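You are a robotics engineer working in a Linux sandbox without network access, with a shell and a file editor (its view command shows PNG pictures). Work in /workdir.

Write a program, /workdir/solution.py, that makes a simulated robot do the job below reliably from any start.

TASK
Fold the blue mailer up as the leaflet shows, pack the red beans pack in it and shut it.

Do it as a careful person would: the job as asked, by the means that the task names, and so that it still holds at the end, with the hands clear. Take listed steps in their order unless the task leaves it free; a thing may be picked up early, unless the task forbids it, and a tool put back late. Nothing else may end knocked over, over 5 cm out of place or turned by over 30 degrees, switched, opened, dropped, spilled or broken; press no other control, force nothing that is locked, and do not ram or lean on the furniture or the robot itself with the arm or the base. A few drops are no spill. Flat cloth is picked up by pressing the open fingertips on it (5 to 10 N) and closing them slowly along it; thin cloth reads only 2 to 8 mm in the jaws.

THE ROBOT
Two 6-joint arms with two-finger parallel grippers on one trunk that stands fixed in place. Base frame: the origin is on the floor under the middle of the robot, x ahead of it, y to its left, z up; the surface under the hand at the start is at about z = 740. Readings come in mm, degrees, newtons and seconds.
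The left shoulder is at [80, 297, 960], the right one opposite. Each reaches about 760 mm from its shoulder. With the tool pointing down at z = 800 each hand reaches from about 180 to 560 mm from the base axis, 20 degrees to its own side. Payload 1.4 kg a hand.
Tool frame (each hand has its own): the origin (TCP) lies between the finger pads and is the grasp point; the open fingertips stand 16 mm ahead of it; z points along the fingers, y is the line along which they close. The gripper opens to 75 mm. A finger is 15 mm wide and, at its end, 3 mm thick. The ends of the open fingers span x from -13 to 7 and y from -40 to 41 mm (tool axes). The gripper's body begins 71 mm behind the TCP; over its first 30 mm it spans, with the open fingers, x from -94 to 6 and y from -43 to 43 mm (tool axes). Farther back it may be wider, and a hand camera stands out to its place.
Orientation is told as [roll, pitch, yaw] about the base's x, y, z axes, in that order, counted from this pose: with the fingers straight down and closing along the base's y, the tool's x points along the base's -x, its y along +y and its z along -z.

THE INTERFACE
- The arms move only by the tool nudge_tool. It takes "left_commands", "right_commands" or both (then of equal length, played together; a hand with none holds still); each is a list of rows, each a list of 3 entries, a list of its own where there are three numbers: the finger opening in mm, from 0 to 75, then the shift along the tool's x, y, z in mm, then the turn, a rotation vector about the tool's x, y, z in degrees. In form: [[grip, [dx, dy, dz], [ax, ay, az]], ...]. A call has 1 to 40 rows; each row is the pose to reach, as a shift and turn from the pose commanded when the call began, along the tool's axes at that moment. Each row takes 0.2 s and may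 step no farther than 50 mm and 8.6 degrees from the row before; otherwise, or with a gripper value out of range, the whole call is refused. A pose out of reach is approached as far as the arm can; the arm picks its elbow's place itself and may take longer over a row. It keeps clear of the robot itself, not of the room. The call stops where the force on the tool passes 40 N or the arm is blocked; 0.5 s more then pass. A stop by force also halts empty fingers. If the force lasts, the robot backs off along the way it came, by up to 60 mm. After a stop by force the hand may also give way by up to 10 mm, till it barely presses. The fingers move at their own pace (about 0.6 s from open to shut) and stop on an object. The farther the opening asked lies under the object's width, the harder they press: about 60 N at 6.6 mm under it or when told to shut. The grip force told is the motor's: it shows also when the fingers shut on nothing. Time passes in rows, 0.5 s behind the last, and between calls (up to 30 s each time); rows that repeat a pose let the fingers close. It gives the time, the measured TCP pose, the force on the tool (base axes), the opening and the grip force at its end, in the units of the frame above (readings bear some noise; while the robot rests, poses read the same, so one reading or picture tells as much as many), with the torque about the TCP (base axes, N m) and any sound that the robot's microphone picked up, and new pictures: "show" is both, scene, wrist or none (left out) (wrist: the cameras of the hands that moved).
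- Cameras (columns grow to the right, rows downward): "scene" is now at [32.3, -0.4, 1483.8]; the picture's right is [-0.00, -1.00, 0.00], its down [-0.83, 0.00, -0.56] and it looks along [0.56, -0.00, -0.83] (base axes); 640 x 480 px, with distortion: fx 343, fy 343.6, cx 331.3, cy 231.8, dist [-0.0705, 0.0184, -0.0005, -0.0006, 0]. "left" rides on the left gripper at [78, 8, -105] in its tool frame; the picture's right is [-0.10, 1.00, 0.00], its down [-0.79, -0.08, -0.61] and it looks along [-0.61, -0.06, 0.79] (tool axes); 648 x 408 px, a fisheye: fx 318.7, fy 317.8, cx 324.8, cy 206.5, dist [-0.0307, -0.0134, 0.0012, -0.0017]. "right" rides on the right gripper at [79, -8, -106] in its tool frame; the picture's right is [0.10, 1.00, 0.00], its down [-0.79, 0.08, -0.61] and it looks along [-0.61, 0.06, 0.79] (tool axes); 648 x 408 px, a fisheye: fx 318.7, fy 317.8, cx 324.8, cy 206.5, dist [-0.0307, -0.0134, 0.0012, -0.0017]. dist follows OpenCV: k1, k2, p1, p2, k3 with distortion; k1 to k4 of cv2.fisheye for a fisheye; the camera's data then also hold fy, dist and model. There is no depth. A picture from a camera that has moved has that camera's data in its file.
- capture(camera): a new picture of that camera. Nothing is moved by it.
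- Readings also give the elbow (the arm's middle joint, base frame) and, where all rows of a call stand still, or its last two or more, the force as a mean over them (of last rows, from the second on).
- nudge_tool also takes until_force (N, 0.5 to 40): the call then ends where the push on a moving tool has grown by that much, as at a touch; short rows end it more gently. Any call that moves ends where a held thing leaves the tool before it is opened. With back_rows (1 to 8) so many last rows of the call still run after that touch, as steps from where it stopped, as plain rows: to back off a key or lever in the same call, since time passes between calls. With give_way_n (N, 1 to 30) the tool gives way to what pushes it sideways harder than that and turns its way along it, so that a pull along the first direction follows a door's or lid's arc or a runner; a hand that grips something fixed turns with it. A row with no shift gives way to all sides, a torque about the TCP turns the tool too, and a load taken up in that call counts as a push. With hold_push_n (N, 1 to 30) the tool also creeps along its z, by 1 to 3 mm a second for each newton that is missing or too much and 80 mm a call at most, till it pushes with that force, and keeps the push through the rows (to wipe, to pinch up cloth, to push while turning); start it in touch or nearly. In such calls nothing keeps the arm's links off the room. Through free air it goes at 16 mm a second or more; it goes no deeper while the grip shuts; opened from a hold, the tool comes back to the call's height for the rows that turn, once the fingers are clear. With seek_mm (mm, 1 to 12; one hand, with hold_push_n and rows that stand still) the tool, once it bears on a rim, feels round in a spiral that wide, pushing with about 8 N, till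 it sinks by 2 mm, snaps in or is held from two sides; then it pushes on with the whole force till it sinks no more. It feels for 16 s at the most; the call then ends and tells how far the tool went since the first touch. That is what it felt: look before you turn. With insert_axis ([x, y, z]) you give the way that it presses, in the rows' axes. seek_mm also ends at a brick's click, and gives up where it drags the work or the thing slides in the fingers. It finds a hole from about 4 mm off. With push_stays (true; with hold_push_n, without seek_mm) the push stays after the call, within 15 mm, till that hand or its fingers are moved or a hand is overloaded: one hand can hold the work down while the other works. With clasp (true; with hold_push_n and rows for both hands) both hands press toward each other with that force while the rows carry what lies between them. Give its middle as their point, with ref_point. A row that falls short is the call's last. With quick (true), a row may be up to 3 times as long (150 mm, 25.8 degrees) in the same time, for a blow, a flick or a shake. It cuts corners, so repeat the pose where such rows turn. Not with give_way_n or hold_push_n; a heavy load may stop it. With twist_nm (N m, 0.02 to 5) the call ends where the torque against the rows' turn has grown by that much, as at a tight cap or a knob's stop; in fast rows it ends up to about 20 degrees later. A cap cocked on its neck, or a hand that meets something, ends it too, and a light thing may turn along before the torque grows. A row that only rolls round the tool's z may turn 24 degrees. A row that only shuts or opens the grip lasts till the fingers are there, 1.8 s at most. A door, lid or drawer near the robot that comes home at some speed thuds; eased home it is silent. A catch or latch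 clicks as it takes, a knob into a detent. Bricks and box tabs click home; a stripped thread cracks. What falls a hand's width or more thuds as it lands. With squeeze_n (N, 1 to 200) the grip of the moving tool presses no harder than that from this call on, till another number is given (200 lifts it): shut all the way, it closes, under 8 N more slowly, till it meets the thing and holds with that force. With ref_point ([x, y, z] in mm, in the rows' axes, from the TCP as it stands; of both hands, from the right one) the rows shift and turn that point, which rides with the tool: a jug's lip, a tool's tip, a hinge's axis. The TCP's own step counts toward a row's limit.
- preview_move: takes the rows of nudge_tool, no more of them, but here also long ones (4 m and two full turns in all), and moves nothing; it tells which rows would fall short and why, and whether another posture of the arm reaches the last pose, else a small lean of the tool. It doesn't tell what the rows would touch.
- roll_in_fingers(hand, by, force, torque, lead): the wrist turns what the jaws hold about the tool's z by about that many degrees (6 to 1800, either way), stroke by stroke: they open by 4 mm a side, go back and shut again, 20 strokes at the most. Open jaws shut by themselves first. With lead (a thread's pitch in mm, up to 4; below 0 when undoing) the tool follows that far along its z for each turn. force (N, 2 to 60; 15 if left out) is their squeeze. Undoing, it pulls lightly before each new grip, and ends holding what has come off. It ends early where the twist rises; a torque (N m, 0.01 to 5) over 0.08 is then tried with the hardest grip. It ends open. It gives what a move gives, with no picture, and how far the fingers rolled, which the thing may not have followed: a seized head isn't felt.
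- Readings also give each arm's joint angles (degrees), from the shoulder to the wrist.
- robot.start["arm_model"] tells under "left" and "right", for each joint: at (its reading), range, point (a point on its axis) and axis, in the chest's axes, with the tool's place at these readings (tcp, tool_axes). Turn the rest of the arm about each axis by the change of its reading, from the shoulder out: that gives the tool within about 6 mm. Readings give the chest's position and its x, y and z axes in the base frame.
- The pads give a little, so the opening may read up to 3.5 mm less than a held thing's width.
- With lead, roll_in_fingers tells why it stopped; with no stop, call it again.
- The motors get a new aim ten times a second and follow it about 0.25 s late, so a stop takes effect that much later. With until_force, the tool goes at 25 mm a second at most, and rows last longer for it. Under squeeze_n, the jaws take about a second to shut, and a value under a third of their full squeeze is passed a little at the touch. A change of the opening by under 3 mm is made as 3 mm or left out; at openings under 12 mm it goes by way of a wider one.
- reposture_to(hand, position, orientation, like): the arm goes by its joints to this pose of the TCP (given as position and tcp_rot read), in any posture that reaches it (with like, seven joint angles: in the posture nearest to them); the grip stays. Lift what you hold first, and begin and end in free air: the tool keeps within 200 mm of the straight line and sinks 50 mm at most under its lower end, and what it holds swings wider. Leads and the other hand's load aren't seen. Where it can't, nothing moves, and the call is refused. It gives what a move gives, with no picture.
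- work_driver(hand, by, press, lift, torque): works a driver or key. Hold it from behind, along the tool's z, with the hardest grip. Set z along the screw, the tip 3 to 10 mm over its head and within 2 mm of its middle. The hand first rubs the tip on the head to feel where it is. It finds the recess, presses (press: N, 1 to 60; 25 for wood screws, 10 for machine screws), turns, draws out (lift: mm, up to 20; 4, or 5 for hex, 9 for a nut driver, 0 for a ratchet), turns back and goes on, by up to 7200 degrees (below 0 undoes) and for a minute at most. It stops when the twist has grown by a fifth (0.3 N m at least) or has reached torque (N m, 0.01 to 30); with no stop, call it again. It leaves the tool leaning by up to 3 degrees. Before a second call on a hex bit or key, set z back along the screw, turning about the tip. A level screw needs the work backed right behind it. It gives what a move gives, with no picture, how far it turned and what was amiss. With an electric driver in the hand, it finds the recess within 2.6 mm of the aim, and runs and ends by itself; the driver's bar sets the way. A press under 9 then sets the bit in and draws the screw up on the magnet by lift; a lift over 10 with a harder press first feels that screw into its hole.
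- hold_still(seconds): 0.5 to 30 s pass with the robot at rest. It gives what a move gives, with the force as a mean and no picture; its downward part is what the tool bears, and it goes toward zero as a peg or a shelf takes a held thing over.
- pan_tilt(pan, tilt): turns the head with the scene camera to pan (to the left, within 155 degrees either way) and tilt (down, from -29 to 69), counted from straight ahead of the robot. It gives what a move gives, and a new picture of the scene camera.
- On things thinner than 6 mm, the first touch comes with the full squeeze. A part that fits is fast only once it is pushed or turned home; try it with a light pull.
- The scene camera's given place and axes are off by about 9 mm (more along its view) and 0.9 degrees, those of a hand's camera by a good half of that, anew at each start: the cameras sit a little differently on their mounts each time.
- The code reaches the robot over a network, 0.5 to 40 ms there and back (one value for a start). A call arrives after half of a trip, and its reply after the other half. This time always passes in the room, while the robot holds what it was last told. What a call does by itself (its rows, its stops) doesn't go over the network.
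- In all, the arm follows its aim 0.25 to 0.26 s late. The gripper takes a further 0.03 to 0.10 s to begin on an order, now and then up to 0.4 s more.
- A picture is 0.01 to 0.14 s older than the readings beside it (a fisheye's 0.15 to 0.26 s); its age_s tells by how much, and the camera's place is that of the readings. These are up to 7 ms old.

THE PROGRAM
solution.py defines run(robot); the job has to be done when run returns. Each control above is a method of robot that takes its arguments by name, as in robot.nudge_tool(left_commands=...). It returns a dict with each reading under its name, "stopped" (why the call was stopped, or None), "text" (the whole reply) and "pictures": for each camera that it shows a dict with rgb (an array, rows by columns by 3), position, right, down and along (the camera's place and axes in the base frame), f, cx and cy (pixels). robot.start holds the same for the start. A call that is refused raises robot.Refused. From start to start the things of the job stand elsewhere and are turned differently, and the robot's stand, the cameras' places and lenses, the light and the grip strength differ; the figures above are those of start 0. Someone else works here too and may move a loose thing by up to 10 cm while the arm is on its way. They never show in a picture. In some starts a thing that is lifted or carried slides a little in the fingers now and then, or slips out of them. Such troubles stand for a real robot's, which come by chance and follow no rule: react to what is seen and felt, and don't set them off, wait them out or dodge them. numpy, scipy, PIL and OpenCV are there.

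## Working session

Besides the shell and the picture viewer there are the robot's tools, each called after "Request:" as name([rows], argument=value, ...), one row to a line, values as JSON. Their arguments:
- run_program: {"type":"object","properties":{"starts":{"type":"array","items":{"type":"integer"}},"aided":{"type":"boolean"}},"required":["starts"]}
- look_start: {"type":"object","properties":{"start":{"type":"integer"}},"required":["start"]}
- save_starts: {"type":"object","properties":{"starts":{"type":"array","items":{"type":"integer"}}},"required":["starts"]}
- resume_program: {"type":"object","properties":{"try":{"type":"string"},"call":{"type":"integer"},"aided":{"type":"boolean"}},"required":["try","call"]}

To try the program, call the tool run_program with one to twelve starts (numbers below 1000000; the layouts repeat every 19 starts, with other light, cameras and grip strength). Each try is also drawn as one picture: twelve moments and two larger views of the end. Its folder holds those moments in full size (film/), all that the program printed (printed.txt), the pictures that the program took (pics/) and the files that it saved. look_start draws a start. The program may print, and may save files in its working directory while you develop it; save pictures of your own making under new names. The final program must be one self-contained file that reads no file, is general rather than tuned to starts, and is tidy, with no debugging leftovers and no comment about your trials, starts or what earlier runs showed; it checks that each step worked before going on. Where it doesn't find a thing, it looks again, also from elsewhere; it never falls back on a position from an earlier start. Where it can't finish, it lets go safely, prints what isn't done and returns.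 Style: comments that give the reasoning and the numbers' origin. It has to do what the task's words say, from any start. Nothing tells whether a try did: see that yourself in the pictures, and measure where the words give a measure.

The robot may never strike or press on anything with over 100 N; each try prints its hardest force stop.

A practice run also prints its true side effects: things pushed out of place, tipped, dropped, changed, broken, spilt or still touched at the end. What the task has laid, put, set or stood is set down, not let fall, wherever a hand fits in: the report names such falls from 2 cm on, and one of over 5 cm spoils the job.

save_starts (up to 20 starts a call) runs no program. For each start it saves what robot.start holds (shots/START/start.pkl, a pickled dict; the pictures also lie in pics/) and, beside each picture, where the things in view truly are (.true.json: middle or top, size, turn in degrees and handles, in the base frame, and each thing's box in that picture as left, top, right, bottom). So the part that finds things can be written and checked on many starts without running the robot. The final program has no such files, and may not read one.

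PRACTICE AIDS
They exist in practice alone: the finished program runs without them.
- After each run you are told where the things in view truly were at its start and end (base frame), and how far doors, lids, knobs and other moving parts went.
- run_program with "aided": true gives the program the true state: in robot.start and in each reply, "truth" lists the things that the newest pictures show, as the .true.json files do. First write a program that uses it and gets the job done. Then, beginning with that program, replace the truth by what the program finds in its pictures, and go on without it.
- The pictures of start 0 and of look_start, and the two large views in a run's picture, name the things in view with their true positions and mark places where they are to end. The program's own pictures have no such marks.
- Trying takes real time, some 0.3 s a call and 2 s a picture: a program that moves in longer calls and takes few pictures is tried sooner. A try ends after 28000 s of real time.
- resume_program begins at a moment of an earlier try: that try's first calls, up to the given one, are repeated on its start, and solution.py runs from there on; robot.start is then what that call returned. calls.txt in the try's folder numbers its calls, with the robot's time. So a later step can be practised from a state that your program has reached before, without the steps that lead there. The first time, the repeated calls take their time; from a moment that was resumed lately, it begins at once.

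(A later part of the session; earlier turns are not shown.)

```bash
cd /workdir/dev && ls src && wc -l src/* && cat src/p1_geometry.py src/p2_vision.py
```

```text
p1_geometry.py
p2_vision.py
p2b_fit.py
p3_pack.py
p4_arms.py
p5_job.py
p6_walls.py
p7_sides.py
p8_lid.py
  224 src/p1_geometry.py
  328 src/p2_vision.py
   95 src/p2b_fit.py
   46 src/p3_pack.py
  161 src/p4_arms.py
  276 src/p5_job.py
  203 src/p6_walls.py
  167 src/p7_sides.py
  146 src/p8_lid.py
 1646 total
"""Fold the blue mailer up from its flat blank, put the red pack in it and shut it.

Lengths are in mm, angles in degrees and forces in N. A pose is a 4 x 4 matrix. The mailer's frame has its origin on
the table under the middle of the floor, x toward the lid and z up. A hand's "own" coordinates are those of that frame
with y counted toward the hand's side, so that one description of a move serves either hand.
"""
import re

import cv2
import numpy as np
from scipy.ndimage import map_coordinates
from scipy.optimize import least_squares
from scipy.spatial.transform import Rotation


class Trouble(Exception):
    """A step didn't go as planned."""


# ------------------------------------------------------------------------------------------------------------ geometry

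EYE = np.eye(4)
DOWN = np.diag([-1., 1., -1.])  # the tool's axes with the fingers straight down


def cs(a):
    return np.cos(np.radians(a)), np.sin(np.radians(a))


def rx(a):
    c, s = cs(a)
    return np.array([[1, 0, 0], [0, c, -s], [0, s, c]])


def ry(a):
    c, s = cs(a)
    return np.array([[c, 0, s], [0, 1, 0], [-s, 0, c]])


def rz(a):
    c, s = cs(a)
    return np.array([[c, -s, 0], [s, c, 0], [0, 0, 1]])


def T(R=EYE[:3, :3], p=(0, 0, 0)):
    M = EYE.copy()
    M[:3, :3], M[:3, 3] = R, p
    return M


def inv(M):
    return T(M[:3, :3].T, -M[:3, :3].T @ M[:3, 3])


def app(M, points):
    return np.asarray(points, float) @ M[:3, :3].T + M[:3, 3]


def unit(v):
    return v / (np.linalg.norm(v, axis=-1, keepdims=True) + 1e-9)


def exp6(v):
    """The pose with the shift v[:3] and the rotation vector v[3:]."""
    return T(Rotation.from_rotvec(v[3:], degrees=True).as_matrix(), v[:3])


def log6(M):
    return np.r_[M[:3, 3], Rotation.from_matrix(M[:3, :3]).as_rotvec(degrees=True)]


def gap(A, B):
    """Distance and angle between two poses."""
    v = log6(inv(A) @ B)
    return np.array([np.linalg.norm(v[:3]), np.linalg.norm(v[3:])])


def between(A, B, share):
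    return A @ exp6(share * log6(inv(A) @ B))


def lerp(x, xs, ys):
    return float(np.interp(x, xs, ys))


TABLE = 740.  # height of the table top


def lying(x, y, yaw):
    """The pose of a thing that lies on the table."""
    return T(rz(yaw), (x, y, TABLE))


def place_of(M):
    return np.array([M[0, 3], M[1, 3], np.degrees(np.arctan2(M[1, 0], M[0, 0]))])


# ---------------------------------------------------------------------------------------------------------- kinematics

HANDS = ('left', 'right')
OTHER = {'left': 'right', 'right': 'left'}
SIDE = {'left': 1., 'right': -1.}
# Link lengths and joint ranges, as the robot's arm model gives them.
SHOULDER = np.array([60., 300., 960.])
NECK, UPPER, FORE, CRANK, WRIST, HAND, OFFSET = 20., 264., 245., 60., 73.9, 166.4, 44.
LOWEST = np.array([-148., -88, 2, -88, 2, -118])
HIGHEST = np.array([173., 118, 175, 88, 178, 118])
TIP = np.array([.5, 0, 16.])  # the middle between the fingertips, in the tool's frame
PALM = np.array([6, 0, -64.])  # the edge of the gripper's body between the fingers


def links(hand, q):
    """The frames of the six joints and of the tool."""
    s = SIDE[hand]
    steps = [T(rz(-s * q[0]), SHOULDER * (1, s, 1)), T(ry(q[1]), (NECK, 0, 0)), T(ry(q[2]), (0, 0, UPPER)),
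             T(ry(q[3]), (-CRANK, 0, FORE)), T(rx(-s * (q[4] - 90)), (0, 0, WRIST)), T(rz(-s * q[5])),
             T(p=(OFFSET, 0, HAND))]
    for i in range(1, 7):
        steps[i] = steps[i - 1] @ steps[i]
    return steps


def fk(hand, q):
    return links(hand, q)[-1]


def ik(hand, tool):
    """The joint angles for a pose of the tool, with the elbow up; NaN where the arm is too short."""
    s = SIDE[hand]
    wrist = app(tool, (-OFFSET, 0, -HAND)) - SHOULDER * (1, s, 1)
    yaw = np.degrees(np.arctan2(wrist[1], wrist[0]))
    wrist, axes = rz(-yaw) @ wrist, rz(-yaw) @ tool[:3, :3]
    swing = s * np.degrees(np.arcsin(np.clip(axes[1, 2], -1, 1)))
    pitch = np.degrees(np.arctan2(axes[0, 2], axes[2, 2])) % 360
    u, v = wrist[0] - NECK - WRIST * cs(pitch)[1], wrist[2] - WRIST * cs(pitch)[0]
    fore = np.hypot(FORE, CRANK)
    cosine = (u * u + v * v - UPPER ** 2 - fore ** 2) / (2 * UPPER * fore)
    if abs(cosine) > 1:
        return np.full(6, np.nan)
    bend = np.arccos(cosine)
    q2 = np.degrees(np.arctan2(u, v) - np.arctan2(fore * np.sin(bend), UPPER + fore * cosine))
    q3 = np.degrees(bend + np.arctan2(CRANK, FORE))
    roll = (ry(pitch) @ rx(-s * swing)).T @ axes
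    return np.array([-s * yaw, q2, q3, pitch - q2 - q3, 90 + swing,
                     -s * np.degrees(np.arctan2(roll[1, 0], roll[0, 0]))])


def room(q):
    """Degrees left to the nearest joint limit."""
    return -99. if np.isnan(q).any() else min((q - LOWEST).min(), (HIGHEST - q).min())


def torques(hand, q, point, force):
    """The joint torques (N m) that make a force at a point of the tool."""
    frames, s = links(hand, q), SIDE[hand]
    p = app(frames[-1], point)
    return np.array([sign * np.cross(M[:3, axis], p - M[:3, 3]) @ force / 1000
                     for M, axis, sign in zip(frames, (2, 1, 1, 1, 0, 2), (-s, 1, 1, 1, -s, -s))])


def tool_pose(reading, hand):
    turn = Rotation.from_euler('xyz', reading[hand + '_tcp_rot'], degrees=True).as_matrix()
    return T(turn @ DOWN, reading[hand + '_position'])


# ---------------------------------------------------------------------------------------------------------- the mailer

CARD = 2.8  # thickness; the creases turn about the card's middle plane
MID = CARD / 2
# Creases of the blank, measured in pictures from above.
WALL_X, LID_X, TUCK_X = 54.1, 116.9, 221.
EAR_Y, WING_Y, OUTER_Y, TOP_Y, INNER_Y, END_Y = 94.8, 86.8, 98.2, 161.2, 168.1, 228.5


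def blank_panels():
    """name: (parent, side of the parent that it hangs on, place of the crease, outline in the flat blank)"""
    def whole(half):
        return half + [(x, -y) for x, y in half[::-1]]

    ear = [(57.5, EAR_Y), (114.2, EAR_Y), (112.9, 119.7), (98.7, 144.4), (61.3, 144.4)]
    panels = {
        'floor': (None, None, None, whole([(-WALL_X, OUTER_Y), (WALL_X, OUTER_Y)])),
        'front': ('floor', '-x', -WALL_X,
                  whole([(-WALL_X, EAR_Y), (-116.7, EAR_Y), (-116.7, 11), (-113, 9.5), (-108, 5)])),
        'back': ('floor', '+x', WALL_X, whole([(WALL_X, EAR_Y), (LID_X, EAR_Y)])),
        'lid': ('back', '+x', LID_X, whole([(LID_X, WING_Y), (TUCK_X, WING_Y)])),
        'tuck': ('lid', '+x', TUCK_X, whole([(TUCK_X, 82), (258, 81.8), (267.5, 78.7), (274.2, 71.7), (277.5, 62)]))}
    for hand, s in SIDE.items():
        for name, parent, y, outline in (
                ('front ear', 'front', EAR_Y, [(-x, y) for x, y in ear]),
                ('back ear', 'back', EAR_Y, ear),
                ('wing', 'lid', WING_Y, [(119.5, WING_Y), (123.7, 101.8), (130.9, 113.2), (141.7, 124.5),
                                         (163.5, 140.2), (195.5, 140.3), (214.6, WING_Y)]),
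                ('outer', 'floor', OUTER_Y, [(-55, OUTER_Y), (-55, TOP_Y), (55, TOP_Y), (55, OUTER_Y)]),
                ('top', hand + ' outer', TOP_Y, [(-52, TOP_Y), (-51, INNER_Y), (51, INNER_Y), (52, TOP_Y)]),
                ('inner', hand + ' top', INNER_Y, [(-51, INNER_Y), (-47.9, END_Y), (47.9, END_Y), (51, INNER_Y)])):
            panels[hand + ' ' + name] = (parent, '+y' if s > 0 else '-y', s * y, [(a, s * b) for a, b in outline])
    return panels


PANELS = blank_panels()


def about_crease(side, where, angle):
    """A turn about a crease of the flat blank that raises the card on that side of it."""
    a = angle if side[0] == '+' else -angle
    R, p = (ry(-a), np.array([where, 0, MID])) if side[1] == 'x' else (rx(a), np.array([0, where, MID]))
    return T(R, p - R @ p)


def tilted(angle):
    """The floor's pose when it is turned up about the back wall's crease."""
    return about_crease('-x', WALL_X, angle)


def panel_frames(fold):
    """For each panel the pose that takes it from the flat blank to its place. fold gives the creases' angles by their
    panels' names; the floor's is its tilt, and the back wall's counts from the table."""
    frames = {'floor': tilted(fold.get('floor', 0))}
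    for name, (parent, side, where, _) in list(PANELS.items())[1:]:
        frames[name] = (EYE if name == 'back' else frames[parent]) @ about_crease(side, where, fold.get(name, 0))
    return frames


# -------------------------------------------------------------------------------------------------------------- vision

def blank_map(cell=.25):
    """The flat blank as an image that holds each panel's number, -1 beside it. Gives a function that reads it."""
    corner, image = np.array([-125., -235.]), np.full((int(410 / cell), int(470 / cell)), -1, np.int8)
    for i, (*_, outline) in enumerate(PANELS.values()):
        cv2.fillPoly(image, [np.round((outline - corner) / cell).astype(np.int32)[:, ::-1].copy()], i)

    def panel_at(x, y):
        return image[np.clip((x - corner[0]) / cell + .5, 0, image.shape[0] - 1).astype(int),
                     np.clip((y - corner[1]) / cell + .5, 0, image.shape[1] - 1).astype(int)]
    return panel_at


panel_at = blank_map()


def edge_samples(spacing=5.):
    """Points along every panel's border in the flat blank: their panel, place and outward direction."""
    rows = []
    for i, (*_, outline) in enumerate(PANELS.values()):
        corners = np.array(outline, float)
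        for a, b in zip(corners, np.roll(corners, -1, 0)):
            out = unit(b - a)[::-1] * (1, -1)
            out *= -1 if panel_at(*(a + b) / 2 + out) == i else 1
            count = int((np.linalg.norm(b - a) - 2) / spacing + .5)
            rows += [(i, *(a + (b - a) * (k + .5) / count), MID, *out, 0) for k in range(count)]
    rows = np.array(rows)
    return rows[:, 0].astype(int), rows[:, 1:4], rows[:, 4:]


EDGE_PANEL, EDGE_POINT, EDGE_OUT = edge_samples()
EDGE_CUT = panel_at(*(EDGE_POINT + EDGE_OUT).T[:2]) < 0  # the others are creases
FACE_POINT = np.array([(x, y, MID) for x in np.arange(-112., 275, 12) for y in np.arange(-222., 223, 12)
                       if panel_at(x, y) >= 0])
FACE_PANEL = panel_at(*FACE_POINT.T[:2]).astype(int)


def stacked_frames(fold):
    return np.array(list(panel_frames(fold).values()))


def folded(frames, panels, points):
    """Where points of the flat blank come to lie."""
    return np.einsum('nij,nj->ni', frames[panels, :3, :3], points) + frames[panels, :3, 3]


def card_hit(frames, origin, directions):
    """For each panel and ray, how far the ray goes till it meets the panel (inf where it passes by)."""
    start = np.einsum('pij,pi->pj', frames[:, :3, :3], origin - frames[:, :3, 3])[..., None]
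    d = frames[:, :3, :3].transpose(0, 2, 1) @ directions.T
    t = (MID - start[:, 2]) / (d[:, 2] + 1e-9)
    met = panel_at(start[:, 0] + t * d[:, 0], start[:, 1] + t * d[:, 1]) == np.arange(len(frames))[:, None]
    return np.where(met & (t > 0), t, np.inf)


class Shot:
    """A picture, with its lens, its camera's place as told and the colour images that the searches run on."""

    def __init__(self, camera, picture, reading):
        self.camera = camera
        self.focal, self.centre = np.array([picture['f'], picture['fy']]), np.array([picture['cx'], picture['cy']])
        self.dist, self.fisheye = np.array(picture['dist'], float), picture['model'] == 'fisheye'
        u, _, v = np.linalg.svd(np.c_[picture['right'], picture['down'], picture['along']])
        self.told = T(u @ v, picture['position'])
        if camera in HANDS:
            tool = tool_pose(reading, camera)
            self.joints, self.mount = ik(camera, tool), inv(tool) @ self.told
            self.opening = reading[camera + '_opening']
        self.rgb = cv2.GaussianBlur(picture['rgb'].astype(np.float32), (0, 0), .7)
        self.red, _, blue = cv2.split(self.rgb)
        self.cool = blue - self.red  # high on the card, low on wood
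        self.blueness = self.cool / (blue + self.red + 25)  # the same, whatever the light
        # Blue speaks for the card and light things against it; the black hands may hide it, so they count for nothing.
        self.card = np.clip((self.blueness - .1) / .12, 0, 1)
        self.light = ((self.blueness < .07) & (self.red > 80)).astype(np.float32)
        # A cut edge is a thin brown line in the blue. Wider gaps than the card is thick are something else.
        self.slack = 4 if camera in HANDS else 2  # pixels by which a model's edge may miss and still count
        smooth, disc = cv2.GaussianBlur(self.blueness, (0, 0), self.slack / 4), np.ones((2 * self.slack + 3,) * 2, np.uint8)
        closed = cv2.morphologyEx(smooth, cv2.MORPH_CLOSE, disc)
        self.line = (closed - smooth) * (closed > .2)
        self.near_line = cv2.dilate(np.clip(self.line / .05 - 1, 0, 1), np.ones((self.slack + 1,) * 2, np.uint8))

    def project(self, points):
        """Pixels of points that are given in the camera's frame."""
        k, xy = self.dist, points[..., :2]
        if self.fisheye:
            r = np.linalg.norm(xy, axis=-1, keepdims=True) + 1e-9
            t = np.arctan2(r, points[..., 2:])
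            t2 = np.minimum(t * t, 2.2)
            xy = xy * t / r * (1 + t2 * (k[0] + t2 * (k[1] + t2 * (k[2] + t2 * k[3]))))
        else:
            xy = xy / np.maximum(points[..., 2:], 1.)
            r2 = np.minimum((xy * xy).sum(-1, keepdims=True), 3.)
            skew = k[[3, 2]]
            xy = xy * (1 + r2 * (k[0] + r2 * (k[1] + r2 * k[4])) + 2 * (xy @ skew)[..., None]) + r2 * skew
        return self.centre + self.focal * xy

    @staticmethod
    def read(image, pixels):
        return map_coordinates(image, [pixels[..., 1], pixels[..., 0]], order=1, cval=0.)

    def from_above(self, image, camera, height, xs, ys):
        """An image resampled on a level grid in the base frame."""
        x, y = np.meshgrid(xs, ys, indexing='ij')
        pixels = self.project(app(inv(camera), np.stack([x, y, 0 * x + height], -1))).astype(np.float32)
        return cv2.remap(image.astype(np.float32), pixels[..., 0], pixels[..., 1], cv2.INTER_LINEAR)

    def find_outline(self, pixels, normals, reach):
        """Search along the normals for steps from the card to something light. Gives the offsets and which hold."""
        steps = np.arange(-reach - 3, reach + 3.1, .5)
        line = pixels[:, None] + steps[:, None] * normals[:, None]
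        blueness, cool, red = (self.read(image, line) for image in (self.blueness, self.cool, self.red))
        # The black fingers aren't blue either, but they are as dark in red as the card is.
        fits = (blueness[:, :-12] > .15) & (blueness[:, 12:] < .07) & (red[:, 12:] > np.maximum(red[:, :-12] + 35, 80))
        drop = (cool[:, 4:-8] - cool[:, 8:-4]) * fits
        return peaks(drop, cool[:, 5:-7] - cool[:, 7:-5], steps[6:-6], 10)

    def find_cut(self, pixels, normals, reach):
        """The same for cut edges that are seen against the card."""
        steps = np.arange(-reach - 1, reach + 1.1, .5)
        line = self.read(self.line, pixels[:, None] + steps[:, None] * normals[:, None])
        return peaks(line, line, steps, .07)

    def outline_marks(self, pixels, normals):
        """For each point of a supposed outline, how far the picture speaks for it and how far against."""
        inner, outer = pixels - self.slack * normals, pixels + self.slack * normals
        return (self.read(self.card, inner) * self.read(self.light, outer),
                self.read(self.light, inner) + self.read(self.card, outer))


def peaks(strength, sharp, steps, least):
    """For each row the offset of its strongest (and of equal ones the nearest) peak, and whether it is strong."""
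    best = np.argmax(strength * (1 - .3 * abs(steps) / steps[-1]), 1)
    near = np.clip(best[:, None] + np.arange(-4, 5), 0, len(steps) - 1)
    weight = np.maximum(np.take_along_axis(sharp, near, 1), 0) ** 2 + 1e-9
    return (weight * steps[near]).sum(1) / weight.sum(1), strength[np.arange(len(best)), best] > least


def edge_points(shot, camera, frames, inner=False):
    """The edge samples that a camera (pose in the mailer's frame) sees on the mailer's outline, and with inner also
    the cut edges that it sees against the card: their panels, places in the flat blank, pixels, outward normals in
    the picture, and whether they are on the outline."""
    M, eye = frames[EDGE_PANEL], camera[:3, 3]
    out, face = np.einsum('nij,nj->ni', M[:, :3, :3], EDGE_OUT), M[:, :3, 2]
    middle = folded(frames, EDGE_PANEL, EDGE_POINT)
    distance = np.linalg.norm(eye - middle, axis=1)
    sight, along = unit(eye - middle), np.cross(out, face)
    facing, away = (sight * out).sum(1), unit(np.cross(sight, along))
    away *= np.sign((away * out).sum(1))[:, None]
    # The blue ends at the outer face's edge; where the dark cut shows there, it ends about in the middle of that.
    lift = np.sign((away * face).sum(1)) * np.where(EDGE_CUT & (facing > 0), 0, MID)
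    points = middle + lift[:, None] * face
    usable = abs((sight * along).sum(1)) < .95
    outline = usable.copy()
    for beside in (1., 4., 4 + 3.5 * distance[:, None] / shot.focal[0]):  # the last: room for some pixels of table
        outline[outline] = np.isinf(card_hit(frames, eye, unit(middle + beside * away - eye)[outline])).all(0)
    keep = usable & EDGE_CUT & ~outline & (facing > .3) & inner
    keep[keep] = (card_hit(frames, eye, -sight[keep]) > distance[keep] - 4).all(0)
    keep |= outline
    pixels, ahead, outside = shot.project(app(inv(camera), [points[keep] + d for d in (0, along[keep], away[keep])]))
    normals = unit(ahead - pixels)[:, ::-1] * (1, -1)
    normals *= np.sign(((outside - pixels) * normals).sum(1))[:, None]
    return EDGE_PANEL[keep], EDGE_POINT[keep] + lift[keep, None] * (0, 0, 1), pixels, normals, outline[keep]


def robust_step(misfit, size, scale, prior, gone=0.):
    """One reweighted Gauss-Newton step from zero for misfit(x), whose outliers beyond scale count little. The prior
    (an information matrix) holds it near where it began, which is gone behind."""
    e = misfit(np.zeros(size))
    J = np.stack([(misfit(.01 * d) - e) / .01 for d in np.eye(size)], 1)
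    weight = 1 / (1 + (e / scale) ** 2)
    information = J.T @ (J * weight[:, None])
    return -np.linalg.solve(information + prior, J.T @ (weight * e) + (prior * gone).sum(1)), information, e


def aim_camera(shot, camera, span):
    """Turn a camera (pose in the flat blank's frame) by up to span degrees till the outline lies on the picture's."""
    card, table = (cv2.GaussianBlur(image, (0, 0), 3) for image in (shot.card, shot.light))
    turns = np.arange(-span, span + .1)
    grid = np.stack(np.meshgrid(turns, turns), -1).reshape(-1, 2)
    shifts = np.radians(grid[:, None]) * shot.focal
    _, points, _, normals, _ = edge_points(shot, camera, stacked_frames({}))
    found = []
    for roll in turns[::2]:
        rolled = camera @ T(rz(roll))
        pixels = shot.project(app(inv(rolled), points[::2])) + shifts
        score = (shot.read(card, pixels - 6 * normals[::2]) * shot.read(table, pixels + 6 * normals[::2])).sum(1)
        u, v = grid[score.argmax()]
        found.append((score.max(), rolled @ exp6(np.array([0, 0, 0, v, -u, 0]))))
    return max(found, key=lambda f: f[0])[1]


def locate_camera(shot, camera, reaches):
    """Fit a camera's pose in the flat blank's frame to the outline. Gives it with its covariance, or None."""
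    for reach in reaches:
        _, points, pixels, normals, _ = edge_points(shot, camera, stacked_frames({}))
        offsets, found = shot.find_outline(pixels, normals, reach)
        if found.sum() < 40:
            return None
        points, pixels, normals, offsets = points[found], pixels[found], normals[found], offsets[found]
        for _ in range(4):
            step, information, e = robust_step(
                lambda x: ((shot.project(app(inv(camera @ exp6(x)), points)) - pixels) * normals).sum(1) - offsets,
                6, reach / 4, 1e-3 * np.eye(6))
            camera = camera @ exp6(step)
    if (abs(e) < 1).sum() < max(40, .7 * len(e)):
        return None
    # Neighbouring samples share their errors, so each counts as a whole pixel uncertain.
    return camera, np.linalg.inv(information + 1e-3 * np.eye(6))


def match_shape(evidence, outlines, turns, cell):
    """The place (row, column, turn) where a flat shape covers the most evidence, and the share that it covers."""
    half = int(max(np.hypot(*np.transpose(o)).max() for o in outlines) / cell) + 2
    padded = cv2.copyMakeBorder(evidence, half, half, half, half, cv2.BORDER_CONSTANT, value=0)
    best = (-np.inf, None)
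    for turn in turns:
        shape = np.zeros((2 * half + 1, 2 * half + 1), np.float32)
        for outline in outlines:
            corners = (np.array(outline) @ rz(turn)[:2, :2].T / cell + half)[:, ::-1]
            cv2.fillPoly(shape, [np.round(corners * 8).astype(np.int32)], 1., shift=3)
        _, score, _, (column, row) = cv2.minMaxLoc(cv2.matchTemplate(padded, shape / shape.sum(), cv2.TM_CCORR))
        best = max(best, (score, (row, column, turn)))
    return best[1], best[0]


def find_blank(shot, camera):
    """The flat blank's rough pose from one picture, or None."""
    cell = 5.
    xs, ys = np.arange(50, 850, cell), np.arange(-400, 700, cell)
    (row, column, turn), share = match_shape(shot.from_above(shot.card - shot.light, camera, TABLE + CARD, xs, ys),
                                             [p[3] for p in PANELS.values()], range(-180, 180, 3), cell)
    return lying(xs[row], ys[column], turn) if share > .45 else None


FINGER_END = np.array([5.5, 2, 15.5])  # the corner of a fingertip that stands out in its camera's picture


def find_fingertips(shot):
    """Where the two open fingers end in their hand's picture: the points in the tool's frame and their pixels."""
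    found = []
    for side in (1, -1):
        point = (FINGER_END + (0, shot.opening / 2, 0)) * (1, side, 1)
        corner = np.round(shot.project(app(inv(shot.mount), point))) - 40
        steps = np.arange(0, 80, .25)
        light = shot.read(shot.rgb.max(2), corner + np.stack(np.meshgrid(steps, steps), -1))
        black = np.percentile(light[-20:], 5)
        level = black + 25
        for _ in range(2):  # the second time halfway between the finger and what lies behind its end
            _, labels = cv2.connectedComponents((light < level).astype(np.uint8))
            finger = labels == np.bincount(labels[-1], minlength=2)[1:].argmax() + 1
            rows, columns = np.nonzero(finger)
            if len(rows) == 0 or rows[0] < 20:
                break
            column = columns[rows < rows[0] + 12].mean()
            level = (black + np.median(light[rows[0] - 20:rows[0] - 10, int(column)])) / 2
        else:
            if level > black + 22 and 12 < finger[rows[0] + 20].sum() < 48:  # clear against it, and as slim as it is
                found.append((point, corner + np.array([column, rows[0]]) / 4))
    return found


class Calibration:
    """The joints' zero errors, the shoulders' shifts and the cameras' mounting errors, fitted to all sightings of
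    the flat blank."""

    # Expected sizes of the errors, from the robot's description.
    JOINT_ERROR, SHOULDER_ERROR = np.array([1., 1, 1.5, 2.5, 2.5, 2.5]), np.full(3, 15.)
    MOUNT_ERROR = {'left': np.repeat([3., .35], 3), 'right': np.repeat([3., .35], 3), 'scene': np.array([5, 5, 12, .6, .6, .6])}
    TIP_ERROR, WORKING = 3., np.array([20, 30, 110, 40, 90, 0.])  # the fingertips' error in a working posture
    SCATTER = np.repeat([.7, .15], 3)  # what these errors don't explain of a camera's pose: play, sag and blur

    def __init__(self):
        self.joints = {hand: np.zeros(6) for hand in HANDS}
        self.shoulders = {hand: np.zeros(3) for hand in HANDS}
        self.mounts = {camera: np.zeros(6) for camera in self.MOUNT_ERROR}
        self.places = []  # the blank's x, y and yaw, each time that it lay elsewhere
        self.sightings, self.fingertips = [], []

    def tool(self, hand, joints):
        """Where a hand truly is at these readings of its joints."""
        return T(p=self.shoulders[hand]) @ fk(hand, joints + self.joints[hand])

    def camera(self, shot):
        """Where a picture's camera truly was, in the base frame."""
        name = shot.camera
        mount = self.tool(name, shot.joints) @ shot.mount if name in HANDS else shot.told
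        return mount @ exp6(self.mounts[name])

    def blank(self):
        return lying(*self.places[-1])

    def add(self, shot):
        """Take in a picture of the blank at its latest place. Tells whether the outline was found in it."""
        camera = inv(self.blank()) @ self.camera(shot)
        known = sum(s[0].camera == shot.camera for s in self.sightings) >= 3
        if shot.camera in HANDS:
            self.fingertips += [(shot, *tip) for tip in find_fingertips(shot)]
            found = locate_camera(shot, aim_camera(shot, camera, 3 if known else 8), (20, 10, 5, 3, 2))
        else:
            found = locate_camera(shot, camera, (8, 4, 2, 2))
        if found is None:
            return False
        camera, covariance = found
        covariance = covariance + np.diag(self.SCATTER ** 2)
        self.sightings.append((shot, len(self.places) - 1, inv(camera), np.linalg.cholesky(np.linalg.inv(covariance)).T))
        self.solve()
        return True

    def solve(self):
        parts = [*self.joints.values(), *self.shoulders.values(), *self.mounts.values(), *self.places]
        sizes = np.concatenate([self.JOINT_ERROR] * 2 + [self.SHOULDER_ERROR] * 2 + list(self.MOUNT_ERROR.values()))
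        start = np.concatenate(parts)

        def misfit(x):
            for part, values in zip(parts, np.split(x, np.cumsum([len(p) for p in parts]))):
                part[:] = values
            seen = [weights @ log6(back @ inv(lying(*self.places[i])) @ self.camera(shot))
                    for shot, i, back, weights in self.sightings]
            seen += [shot.project(app(inv(shot.mount @ exp6(self.mounts[shot.camera])), point)) - pixel
                     for shot, point, pixel in self.fingertips]
            seen += [(self.tool(hand, self.WORKING) - fk(hand, self.WORKING))[:3, 3] / self.TIP_ERROR for hand in HANDS]
            return np.concatenate(seen + [x[:len(sizes)] / sizes, (x - start)[len(sizes):] / 100])

        misfit(least_squares(misfit, start, loss='soft_l1', f_scale=2., max_nfev=12).x)
```

```bash
cd /workdir/dev && cat src/p2b_fit.py src/p3_pack.py src/p4_arms.py
```

```text
# ------------------------------------------------------------------------------------------- seeing the folded mailer
# A view is a shot with its camera's pose in the base frame. A fold gives the angle of each crease by its panel's name.

CREASES = list(PANELS)[1:]
LIMITS = {'lid': 92, 'outer': 92, 'top': 92}  # these creases can't go farther: their panels would be in the way


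def agreement(views, frame, fold):
    """How well the mailer in this state explains the pictures."""
    frames, total = stacked_frames(fold), 0.
    faces = folded(frames, FACE_PANEL, FACE_POINT)
    for shot, camera in views:
        camera = inv(frame) @ camera
        _, _, pixels, normals, outline = edge_points(shot, camera, frames, True)
        good, bad = shot.outline_marks(pixels[outline], normals[outline])
        cuts = shot.read(shot.near_line, pixels[~outline]) - .3 * shot.read(shot.card, pixels[~outline])
        missing = shot.read(shot.light, shot.project(app(inv(camera), faces)))
        total += .6 * (good - bad).sum() + cuts.sum() - .5 * missing.sum()
    return total


def search_place(view, frame, fold, span, turn):
    """The frame, up to span and turn away, at which the mailer's outline fits a picture of the head camera best."""
    (shot, camera), frames = view, stacked_frames(fold)
    panels, points, _, normals, _ = edge_points(shot, inv(frame) @ camera, frames)
    points, normals = folded(frames, panels, points)[::3], normals[::3]
    steps = np.arange(-span, span + 1, 5.)
    shifts = np.stack(np.meshgrid(steps, steps, [0]), -1).reshape(-1, 1, 3)
    found = []
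    for yaw in np.arange(-turn, turn + 1, 2.5):
        turned = frame @ T(rz(yaw))
        pixels = shot.project(app(inv(camera), app(turned, points) + shifts))
        good, bad = shot.outline_marks(pixels, normals @ rz(yaw)[:2, :2])
        score = (good - bad / 2).sum(1)
        found.append((score.max(), T(p=shifts[score.argmax(), 0]) @ turned))
    return max(found, key=lambda f: f[0])[1]


def refine(views, frame, fold):
    """Fit the mailer's place and all its creases to the nearest edges in the pictures. The cameras may give a little."""
    count = 3 + len(CREASES)
    sizes = np.concatenate([np.full(3, 30.), np.full(len(CREASES), 6.)]
                           + [np.repeat((.7, .25) if shot.camera in HANDS else (1.5, .1), 3) for shot, _ in views])

    def state(x):
        placed = frame @ T(rz(x[2]), (x[0], x[1], 0))
        angles = {name: fold.get(name, 0) + change for name, change in zip(CREASES, x[3:])}
        return placed, angles, [inv(placed) @ c @ exp6(v) for (_, c), v in zip(views, x[count:].reshape(-1, 6))]

    def misfit(step):
        _, angles, cameras = state(x + step)
        frames = stacked_frames(angles)
        return np.concatenate([((shot.project(app(inv(camera), folded(frames, panels, points))) - pixels) * normals).sum(1)
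                               / shot.slack * 2 for camera, (shot, panels, points, pixels, normals) in zip(cameras, pairs)])

    x = np.zeros(len(sizes))
    for reach in (2., 1.5, 1., .75):
        _, angles, cameras = state(x)
        pairs = []
        for (shot, _), camera in zip(views, cameras):
            panels, points, pixels, normals, outline = edge_points(shot, camera, stacked_frames(angles), True)
            offsets, found = np.where(outline, *(search(pixels, normals, reach * shot.slack)
                                                 for search in (shot.find_outline, shot.find_cut)))
            pairs.append((shot, *(a[found > 0] for a in (panels, points, pixels + offsets[:, None] * normals, normals))))
        for _ in range(2):
            x += robust_step(misfit, len(x), reach / 2, np.diag(4 / sizes ** 2), x)[0]
    return state(x)[:2]


def doubt(views, frame, fold):
    """The share of the mailer's outline that the pictures speak against."""
    good, bad = 0., 20.
    for shot, camera in views:
        _, _, pixels, normals, _ = edge_points(shot, inv(frame) @ camera, stacked_frames(fold))
        good, bad = np.add((good, bad), np.sum(shot.outline_marks(pixels, normals), 1))
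    return bad / (good + bad)


def fit_mailer(views, frame, folds, loose):
    """The mailer's frame and fold, from the pictures and from folds that it may be in. Each of the loose creases is
    tried through its whole swing. The first view is the head camera's."""
    found = []
    for fold in folds:
        place = search_place(views[0], frame, fold, 110, 25)
        place, fold = refine(views, search_place(views[0], place, fold, 10, 5), fold)
        for name in loose:
            angles = fold[name] + np.arange(-140, 141, 4.)
            angles = angles[(angles > -30) & (angles <= LIMITS.get(name.split()[-1], 115))]
            # A small charge for each degree keeps a crease that is out of sight where it is supposed to be.
            fold[name] = max(angles, key=lambda a: agreement(views, place, {**fold, name: a}) - .1 * abs(a - fold[name]))
        place, fold = refine(views, place, fold)
        found.append((agreement(views, place, fold), place, fold))
    return max(found, key=lambda f: f[0])[1:]


PACK = np.array([145., 56., 36.])  # length, width, height


def red_outlines(shot):
    """For each red patch the pixels along its rim that border on something light, and its area."""
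    red, green, blue = cv2.split(shot.rgb)
    redness = red + blue - 2 * green  # nil or less on wood and on white
    pink = (np.median(green) > 235) & (red > 235) & (green < 222) & (redness > -25)  # red in an overexposed picture
    mask = (((redness > 15) | pink) & (red > blue + 25)).astype(np.uint8)
    mask = cv2.morphologyEx(mask, cv2.MORPH_CLOSE, np.ones((5, 5), np.uint8))
    dark = cv2.dilate((shot.rgb.max(2) < 60).astype(np.uint8) & (1 - mask), np.ones((7, 7), np.uint8))
    for contour in cv2.findContours(mask, cv2.RETR_EXTERNAL, cv2.CHAIN_APPROX_NONE)[0]:
        hull = cv2.convexHull(contour)  # the white label may break through the red rim
        if cv2.contourArea(hull) > 300:
            rim = np.array([p for p in contour[:, 0] if cv2.pointPolygonTest(hull, p.astype(float), True) < 1.5
                            and not dark[p[1], p[0]]], float)
            if len(rim) > 40:
                yield rim[::len(rim) // 80 + 1], cv2.contourArea(hull)


def find_pack(shot, camera):
    """The pose of the pack on the table (x along it) and its size as it lies, or None."""
    def misfit(place, size, rim):
        corners = np.array([(x, y, z) for x in (-.5, .5) for y in (-.5, .5) for z in (0, 1)]) * size
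        pixels = shot.project(app(inv(camera) @ lying(*place), corners))
        hull = pixels[cv2.convexHull(pixels.astype(np.float32), returnPoints=False)[:, 0]]
        out = unit(np.roll(hull, -1, 0) - hull)[:, ::-1] * (1, -1)
        return ((rim[:, None] - hull) * out).sum(2).max(1) + .2, cv2.contourArea(hull.astype(np.float32))

    found = []
    xs, ys = np.arange(100, 800, 4.), np.arange(-550, 450, 4.)
    grid = np.stack(np.meshgrid(xs, ys, TABLE + 20), -1).reshape(-1, 3)
    seen = shot.project(app(inv(camera), grid))
    for rim, area in red_outlines(shot):
        x, y, _ = grid[np.linalg.norm(seen - (rim.min(0) + rim.max(0)) / 2, axis=1).argmin()]
        for size in (PACK, PACK[[0, 2, 1]]):  # flat, or on its narrow side after a fall
            for yaw in (0, 45, 90, 135):
                fit = least_squares(lambda p: misfit(p, size, rim)[0], (x, y, yaw), loss='soft_l1', max_nfev=25)
                e, expected = misfit(fit.x, size, rim)
                if .7 < area / expected < 1.2 and 100 < fit.x[0] < 800 and abs(fit.x[1]) < 550:
                    cost = abs(e).mean() + abs(np.log(area / expected)) + .3 * (size[2] > size[1])
                    found.append((cost, lying(*fit.x), size))
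    best = min(found, key=lambda f: f[0], default=(np.inf,))
    return best[1:] if best[0] < 2.5 else None


# ---------------------------------------------------------------------------------------------------------------- arms
# The joints are soft: a hand pushes with a force if it is commanded as far beyond its place as that force bends them.
# So a waypoint is a pose of the fingertips' middle, an opening and the force that the hand is to push with there.

STIFFNESS = np.array([80., 80, 80, 10, 10, 10])  # N m a radian, from how far the joints give under a known push
FRICTION = np.array([.22, .7, .6, .42, .42, .38])  # degrees that each joint stays behind its command, as read
NO_FORCE = np.zeros(3)


class Arm:
    def __init__(self, hand, reading, calibration):
        self.hand, self.calibration = hand, calibration
        self.command = tool_pose(reading, hand)  # what the robot counts its rows from
        self.command_known = True
        self.direction = np.zeros(6)  # the way each joint last moved, which tells how its friction holds it
        self.contact = TIP  # the point of the tool where forces act
        self.way = (self.tips(reading), min(reading[hand + '_opening'], 75.), NO_FORCE)

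    def tips(self, reading):
        """Where the fingertips truly are."""
        return self.calibration.tool(self.hand, ik(self.hand, tool_pose(reading, self.hand))) @ T(p=TIP)

    def joints(self, tips):
        return ik(self.hand, T(p=-self.calibration.shoulders[self.hand]) @ tips @ T(p=-TIP))

    def bent(self, way):
        """The joint commands that make a waypoint's pose and force, but for friction."""
        q = self.joints(way[0])
        bend = np.degrees(torques(self.hand, q, self.contact, way[2]) / STIFFNESS)
        return q - self.calibration.joints[self.hand] + bend

    def room(self, way):
        return min(room(self.bent(way)), room(self.joints(way[0])))

    def step_to(self, way):
        """The tool pose to command for the next waypoint."""
        self.direction = np.clip(self.direction + (self.joints(way[0]) - self.joints(self.way[0])) / .15, -1, 1)
        self.way = way
        return fk(self.hand, self.bent(way) + FRICTION * self.direction)


def blend(a, b, share):
    return between(a[0], b[0], share), a[1] + (b[1] - a[1]) * share, a[2] + (b[2] - a[2]) * share


def raised(way, height):
    return T(p=(0, 0, height)) @ way[0], way[1], way[2]


def forceless(way):
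    return way[0], way[1], NO_FORCE


def opened(way, opening):
    return way[0], opening, way[2]


class Arms:
    """Both arms, moved by waypoints."""

    ROW = np.array([49., 8.4])  # the longest step of a row

    def __init__(self, robot, calibration):
        self.robot, self.reading, self.clicks = robot, robot.start, 0
        self.arm = {hand: Arm(hand, self.reading, calibration) for hand in HANDS}

    def call(self, name, **arguments):
        try:
            reply = getattr(self.robot, name)(**arguments)
        except self.robot.Refused as refusal:
            raise Trouble(f'{name} was refused: {refusal}')
        self.reading = {**self.reading, 'stopped': None, 'pictures': {}, **reply}
        self.clicks += str(reply.get('heard')).count('click')
        return self.reading

    def shots(self):
        """The pictures that came with the last reply."""
        return [Shot(camera, picture, self.reading) for camera, picture in self.reading['pictures'].items()]

    def capture(self, camera):
        return Shot(camera, self.call('capture', camera=camera)['pictures'][camera], self.reading)

    def wait(self, seconds):
        self.call('hold_still', seconds=seconds)

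    def way(self, hand):
        return self.arm[hand].way

    def tips(self, hand):
        return self.arm[hand].tips(self.reading)

    def lag(self, hand):
        """From the fingertips to their waypoint."""
        return (self.way(hand)[0] - self.tips(hand))[:3, 3]

    def opening(self, hand):
        return self.reading[hand + '_opening']

    def jaws(self, hand, opening, squeeze=200):
        """Open or shut a hand where it is, and wait for the fingers. Gives the opening that they come to."""
        self.move({hand: [opened(self.way(hand), opening)]}, rest=2 if squeeze == 200 else 5, squeeze_n=squeeze)
        return self.opening(hand)

    def resync(self):
        """After a stop the robot counts from a pose that it doesn't tell. Name one anew, in free air."""
        for hand, arm in self.arm.items():
            if not arm.command_known:
                turn = Rotation.from_matrix(arm.command[:3, :3] @ DOWN).as_euler('xyz', degrees=True)
                self.call('reposture_to', hand=hand, position=arm.command[:3, 3].tolist(), orientation=turn.tolist())
                arm.command_known = True

    def move(self, ways, step=35., rest=0, **options):
        """Take the hands through their lists of waypoints, in step, and stay for rest rows at the last ones."""
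        longest = max(map(len, ways.values()))
        ways = {hand: [self.way(hand)] + w + w[-1:] * (longest - len(w)) for hand, w in ways.items()}
        path = []
        for i in range(longest):
            # At most step mm, 7 degrees and 4 N a row, so that the soft joints keep up.
            count = int(max(max(*gap(w[i][0], w[i + 1][0]) / (step, 7), np.linalg.norm(w[i + 1][2] - w[i][2]) / 4)
                            for w in ways.values())) + 1
            path += [{hand: blend(w[i], w[i + 1], k / count) for hand, w in ways.items()} for k in range(1, count + 1)]
        for hand in ways:
            if min(self.arm[hand].room(point[hand]) for point in path) < 1.5:
                raise Trouble(f"the {hand} hand can't reach")
        rows = [{hand: (self.arm[hand].step_to(way), way[1]) for hand, way in point.items()} for point in path]
        self.play(rows + rows[-1:] * rest, options)

    def play(self, rows, options):
        """Send rows, each a tool pose and an opening by hand, in as few calls as will do."""
        for _ in range(20):
            short, last = [], {hand: self.arm[hand].command for hand in rows[0]}
            for row in rows:
                count = int(max((gap(last[hand], row[hand][0]) / self.ROW).max() for hand in row)) + 1
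                short += [{hand: (between(last[hand], pose, k / count), opening)
                           for hand, (pose, opening) in row.items()} for k in range(1, count + 1)]
                last = {hand: pose for hand, (pose, _) in row.items()}
            sent, rows = short[:40], short[40:]
            arguments = {k: v for k, v in options.items() if k != 'show' or not rows}
            for hand in last:
                steps = [log6(inv(self.arm[hand].command) @ row[hand][0]) for row in sent]
                arguments[hand + '_commands'] = [[min(float(row[hand][1]), 75.), v[:3].tolist(), v[3:].tolist()]
                                                 for row, v in zip(sent, steps)]
            reply = self.call('nudge_tool', **arguments)
            for hand in last:
                self.arm[hand].command = sent[-1][hand][0]
            why = reply['stopped'] or ('a row fell short' if 'short by' in reply['text'] else None)
            if why:
                held = {hand: (arm.command, arm.way[1]) for hand, arm in self.arm.items()}
                for hand, arm in self.arm.items():
                    arm.command, arm.command_known = tool_pose(reply, hand), False
                if 'left the tool' not in why:
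                    for arm in self.arm.values():
                        arm.way = (arm.tips(reply), arm.way[1], NO_FORCE)
                    raise Trouble(why)
                # Card that gives way between the jaws counts as lost. Go on; the steps check their grips themselves.
                rows = [{**held, **row} for row in short[max(int(re.search(r'row (\d+)', why)[1]) - 1, 0):]]
            if not rows:
                return
        raise Trouble('the move is stopped again and again')
```

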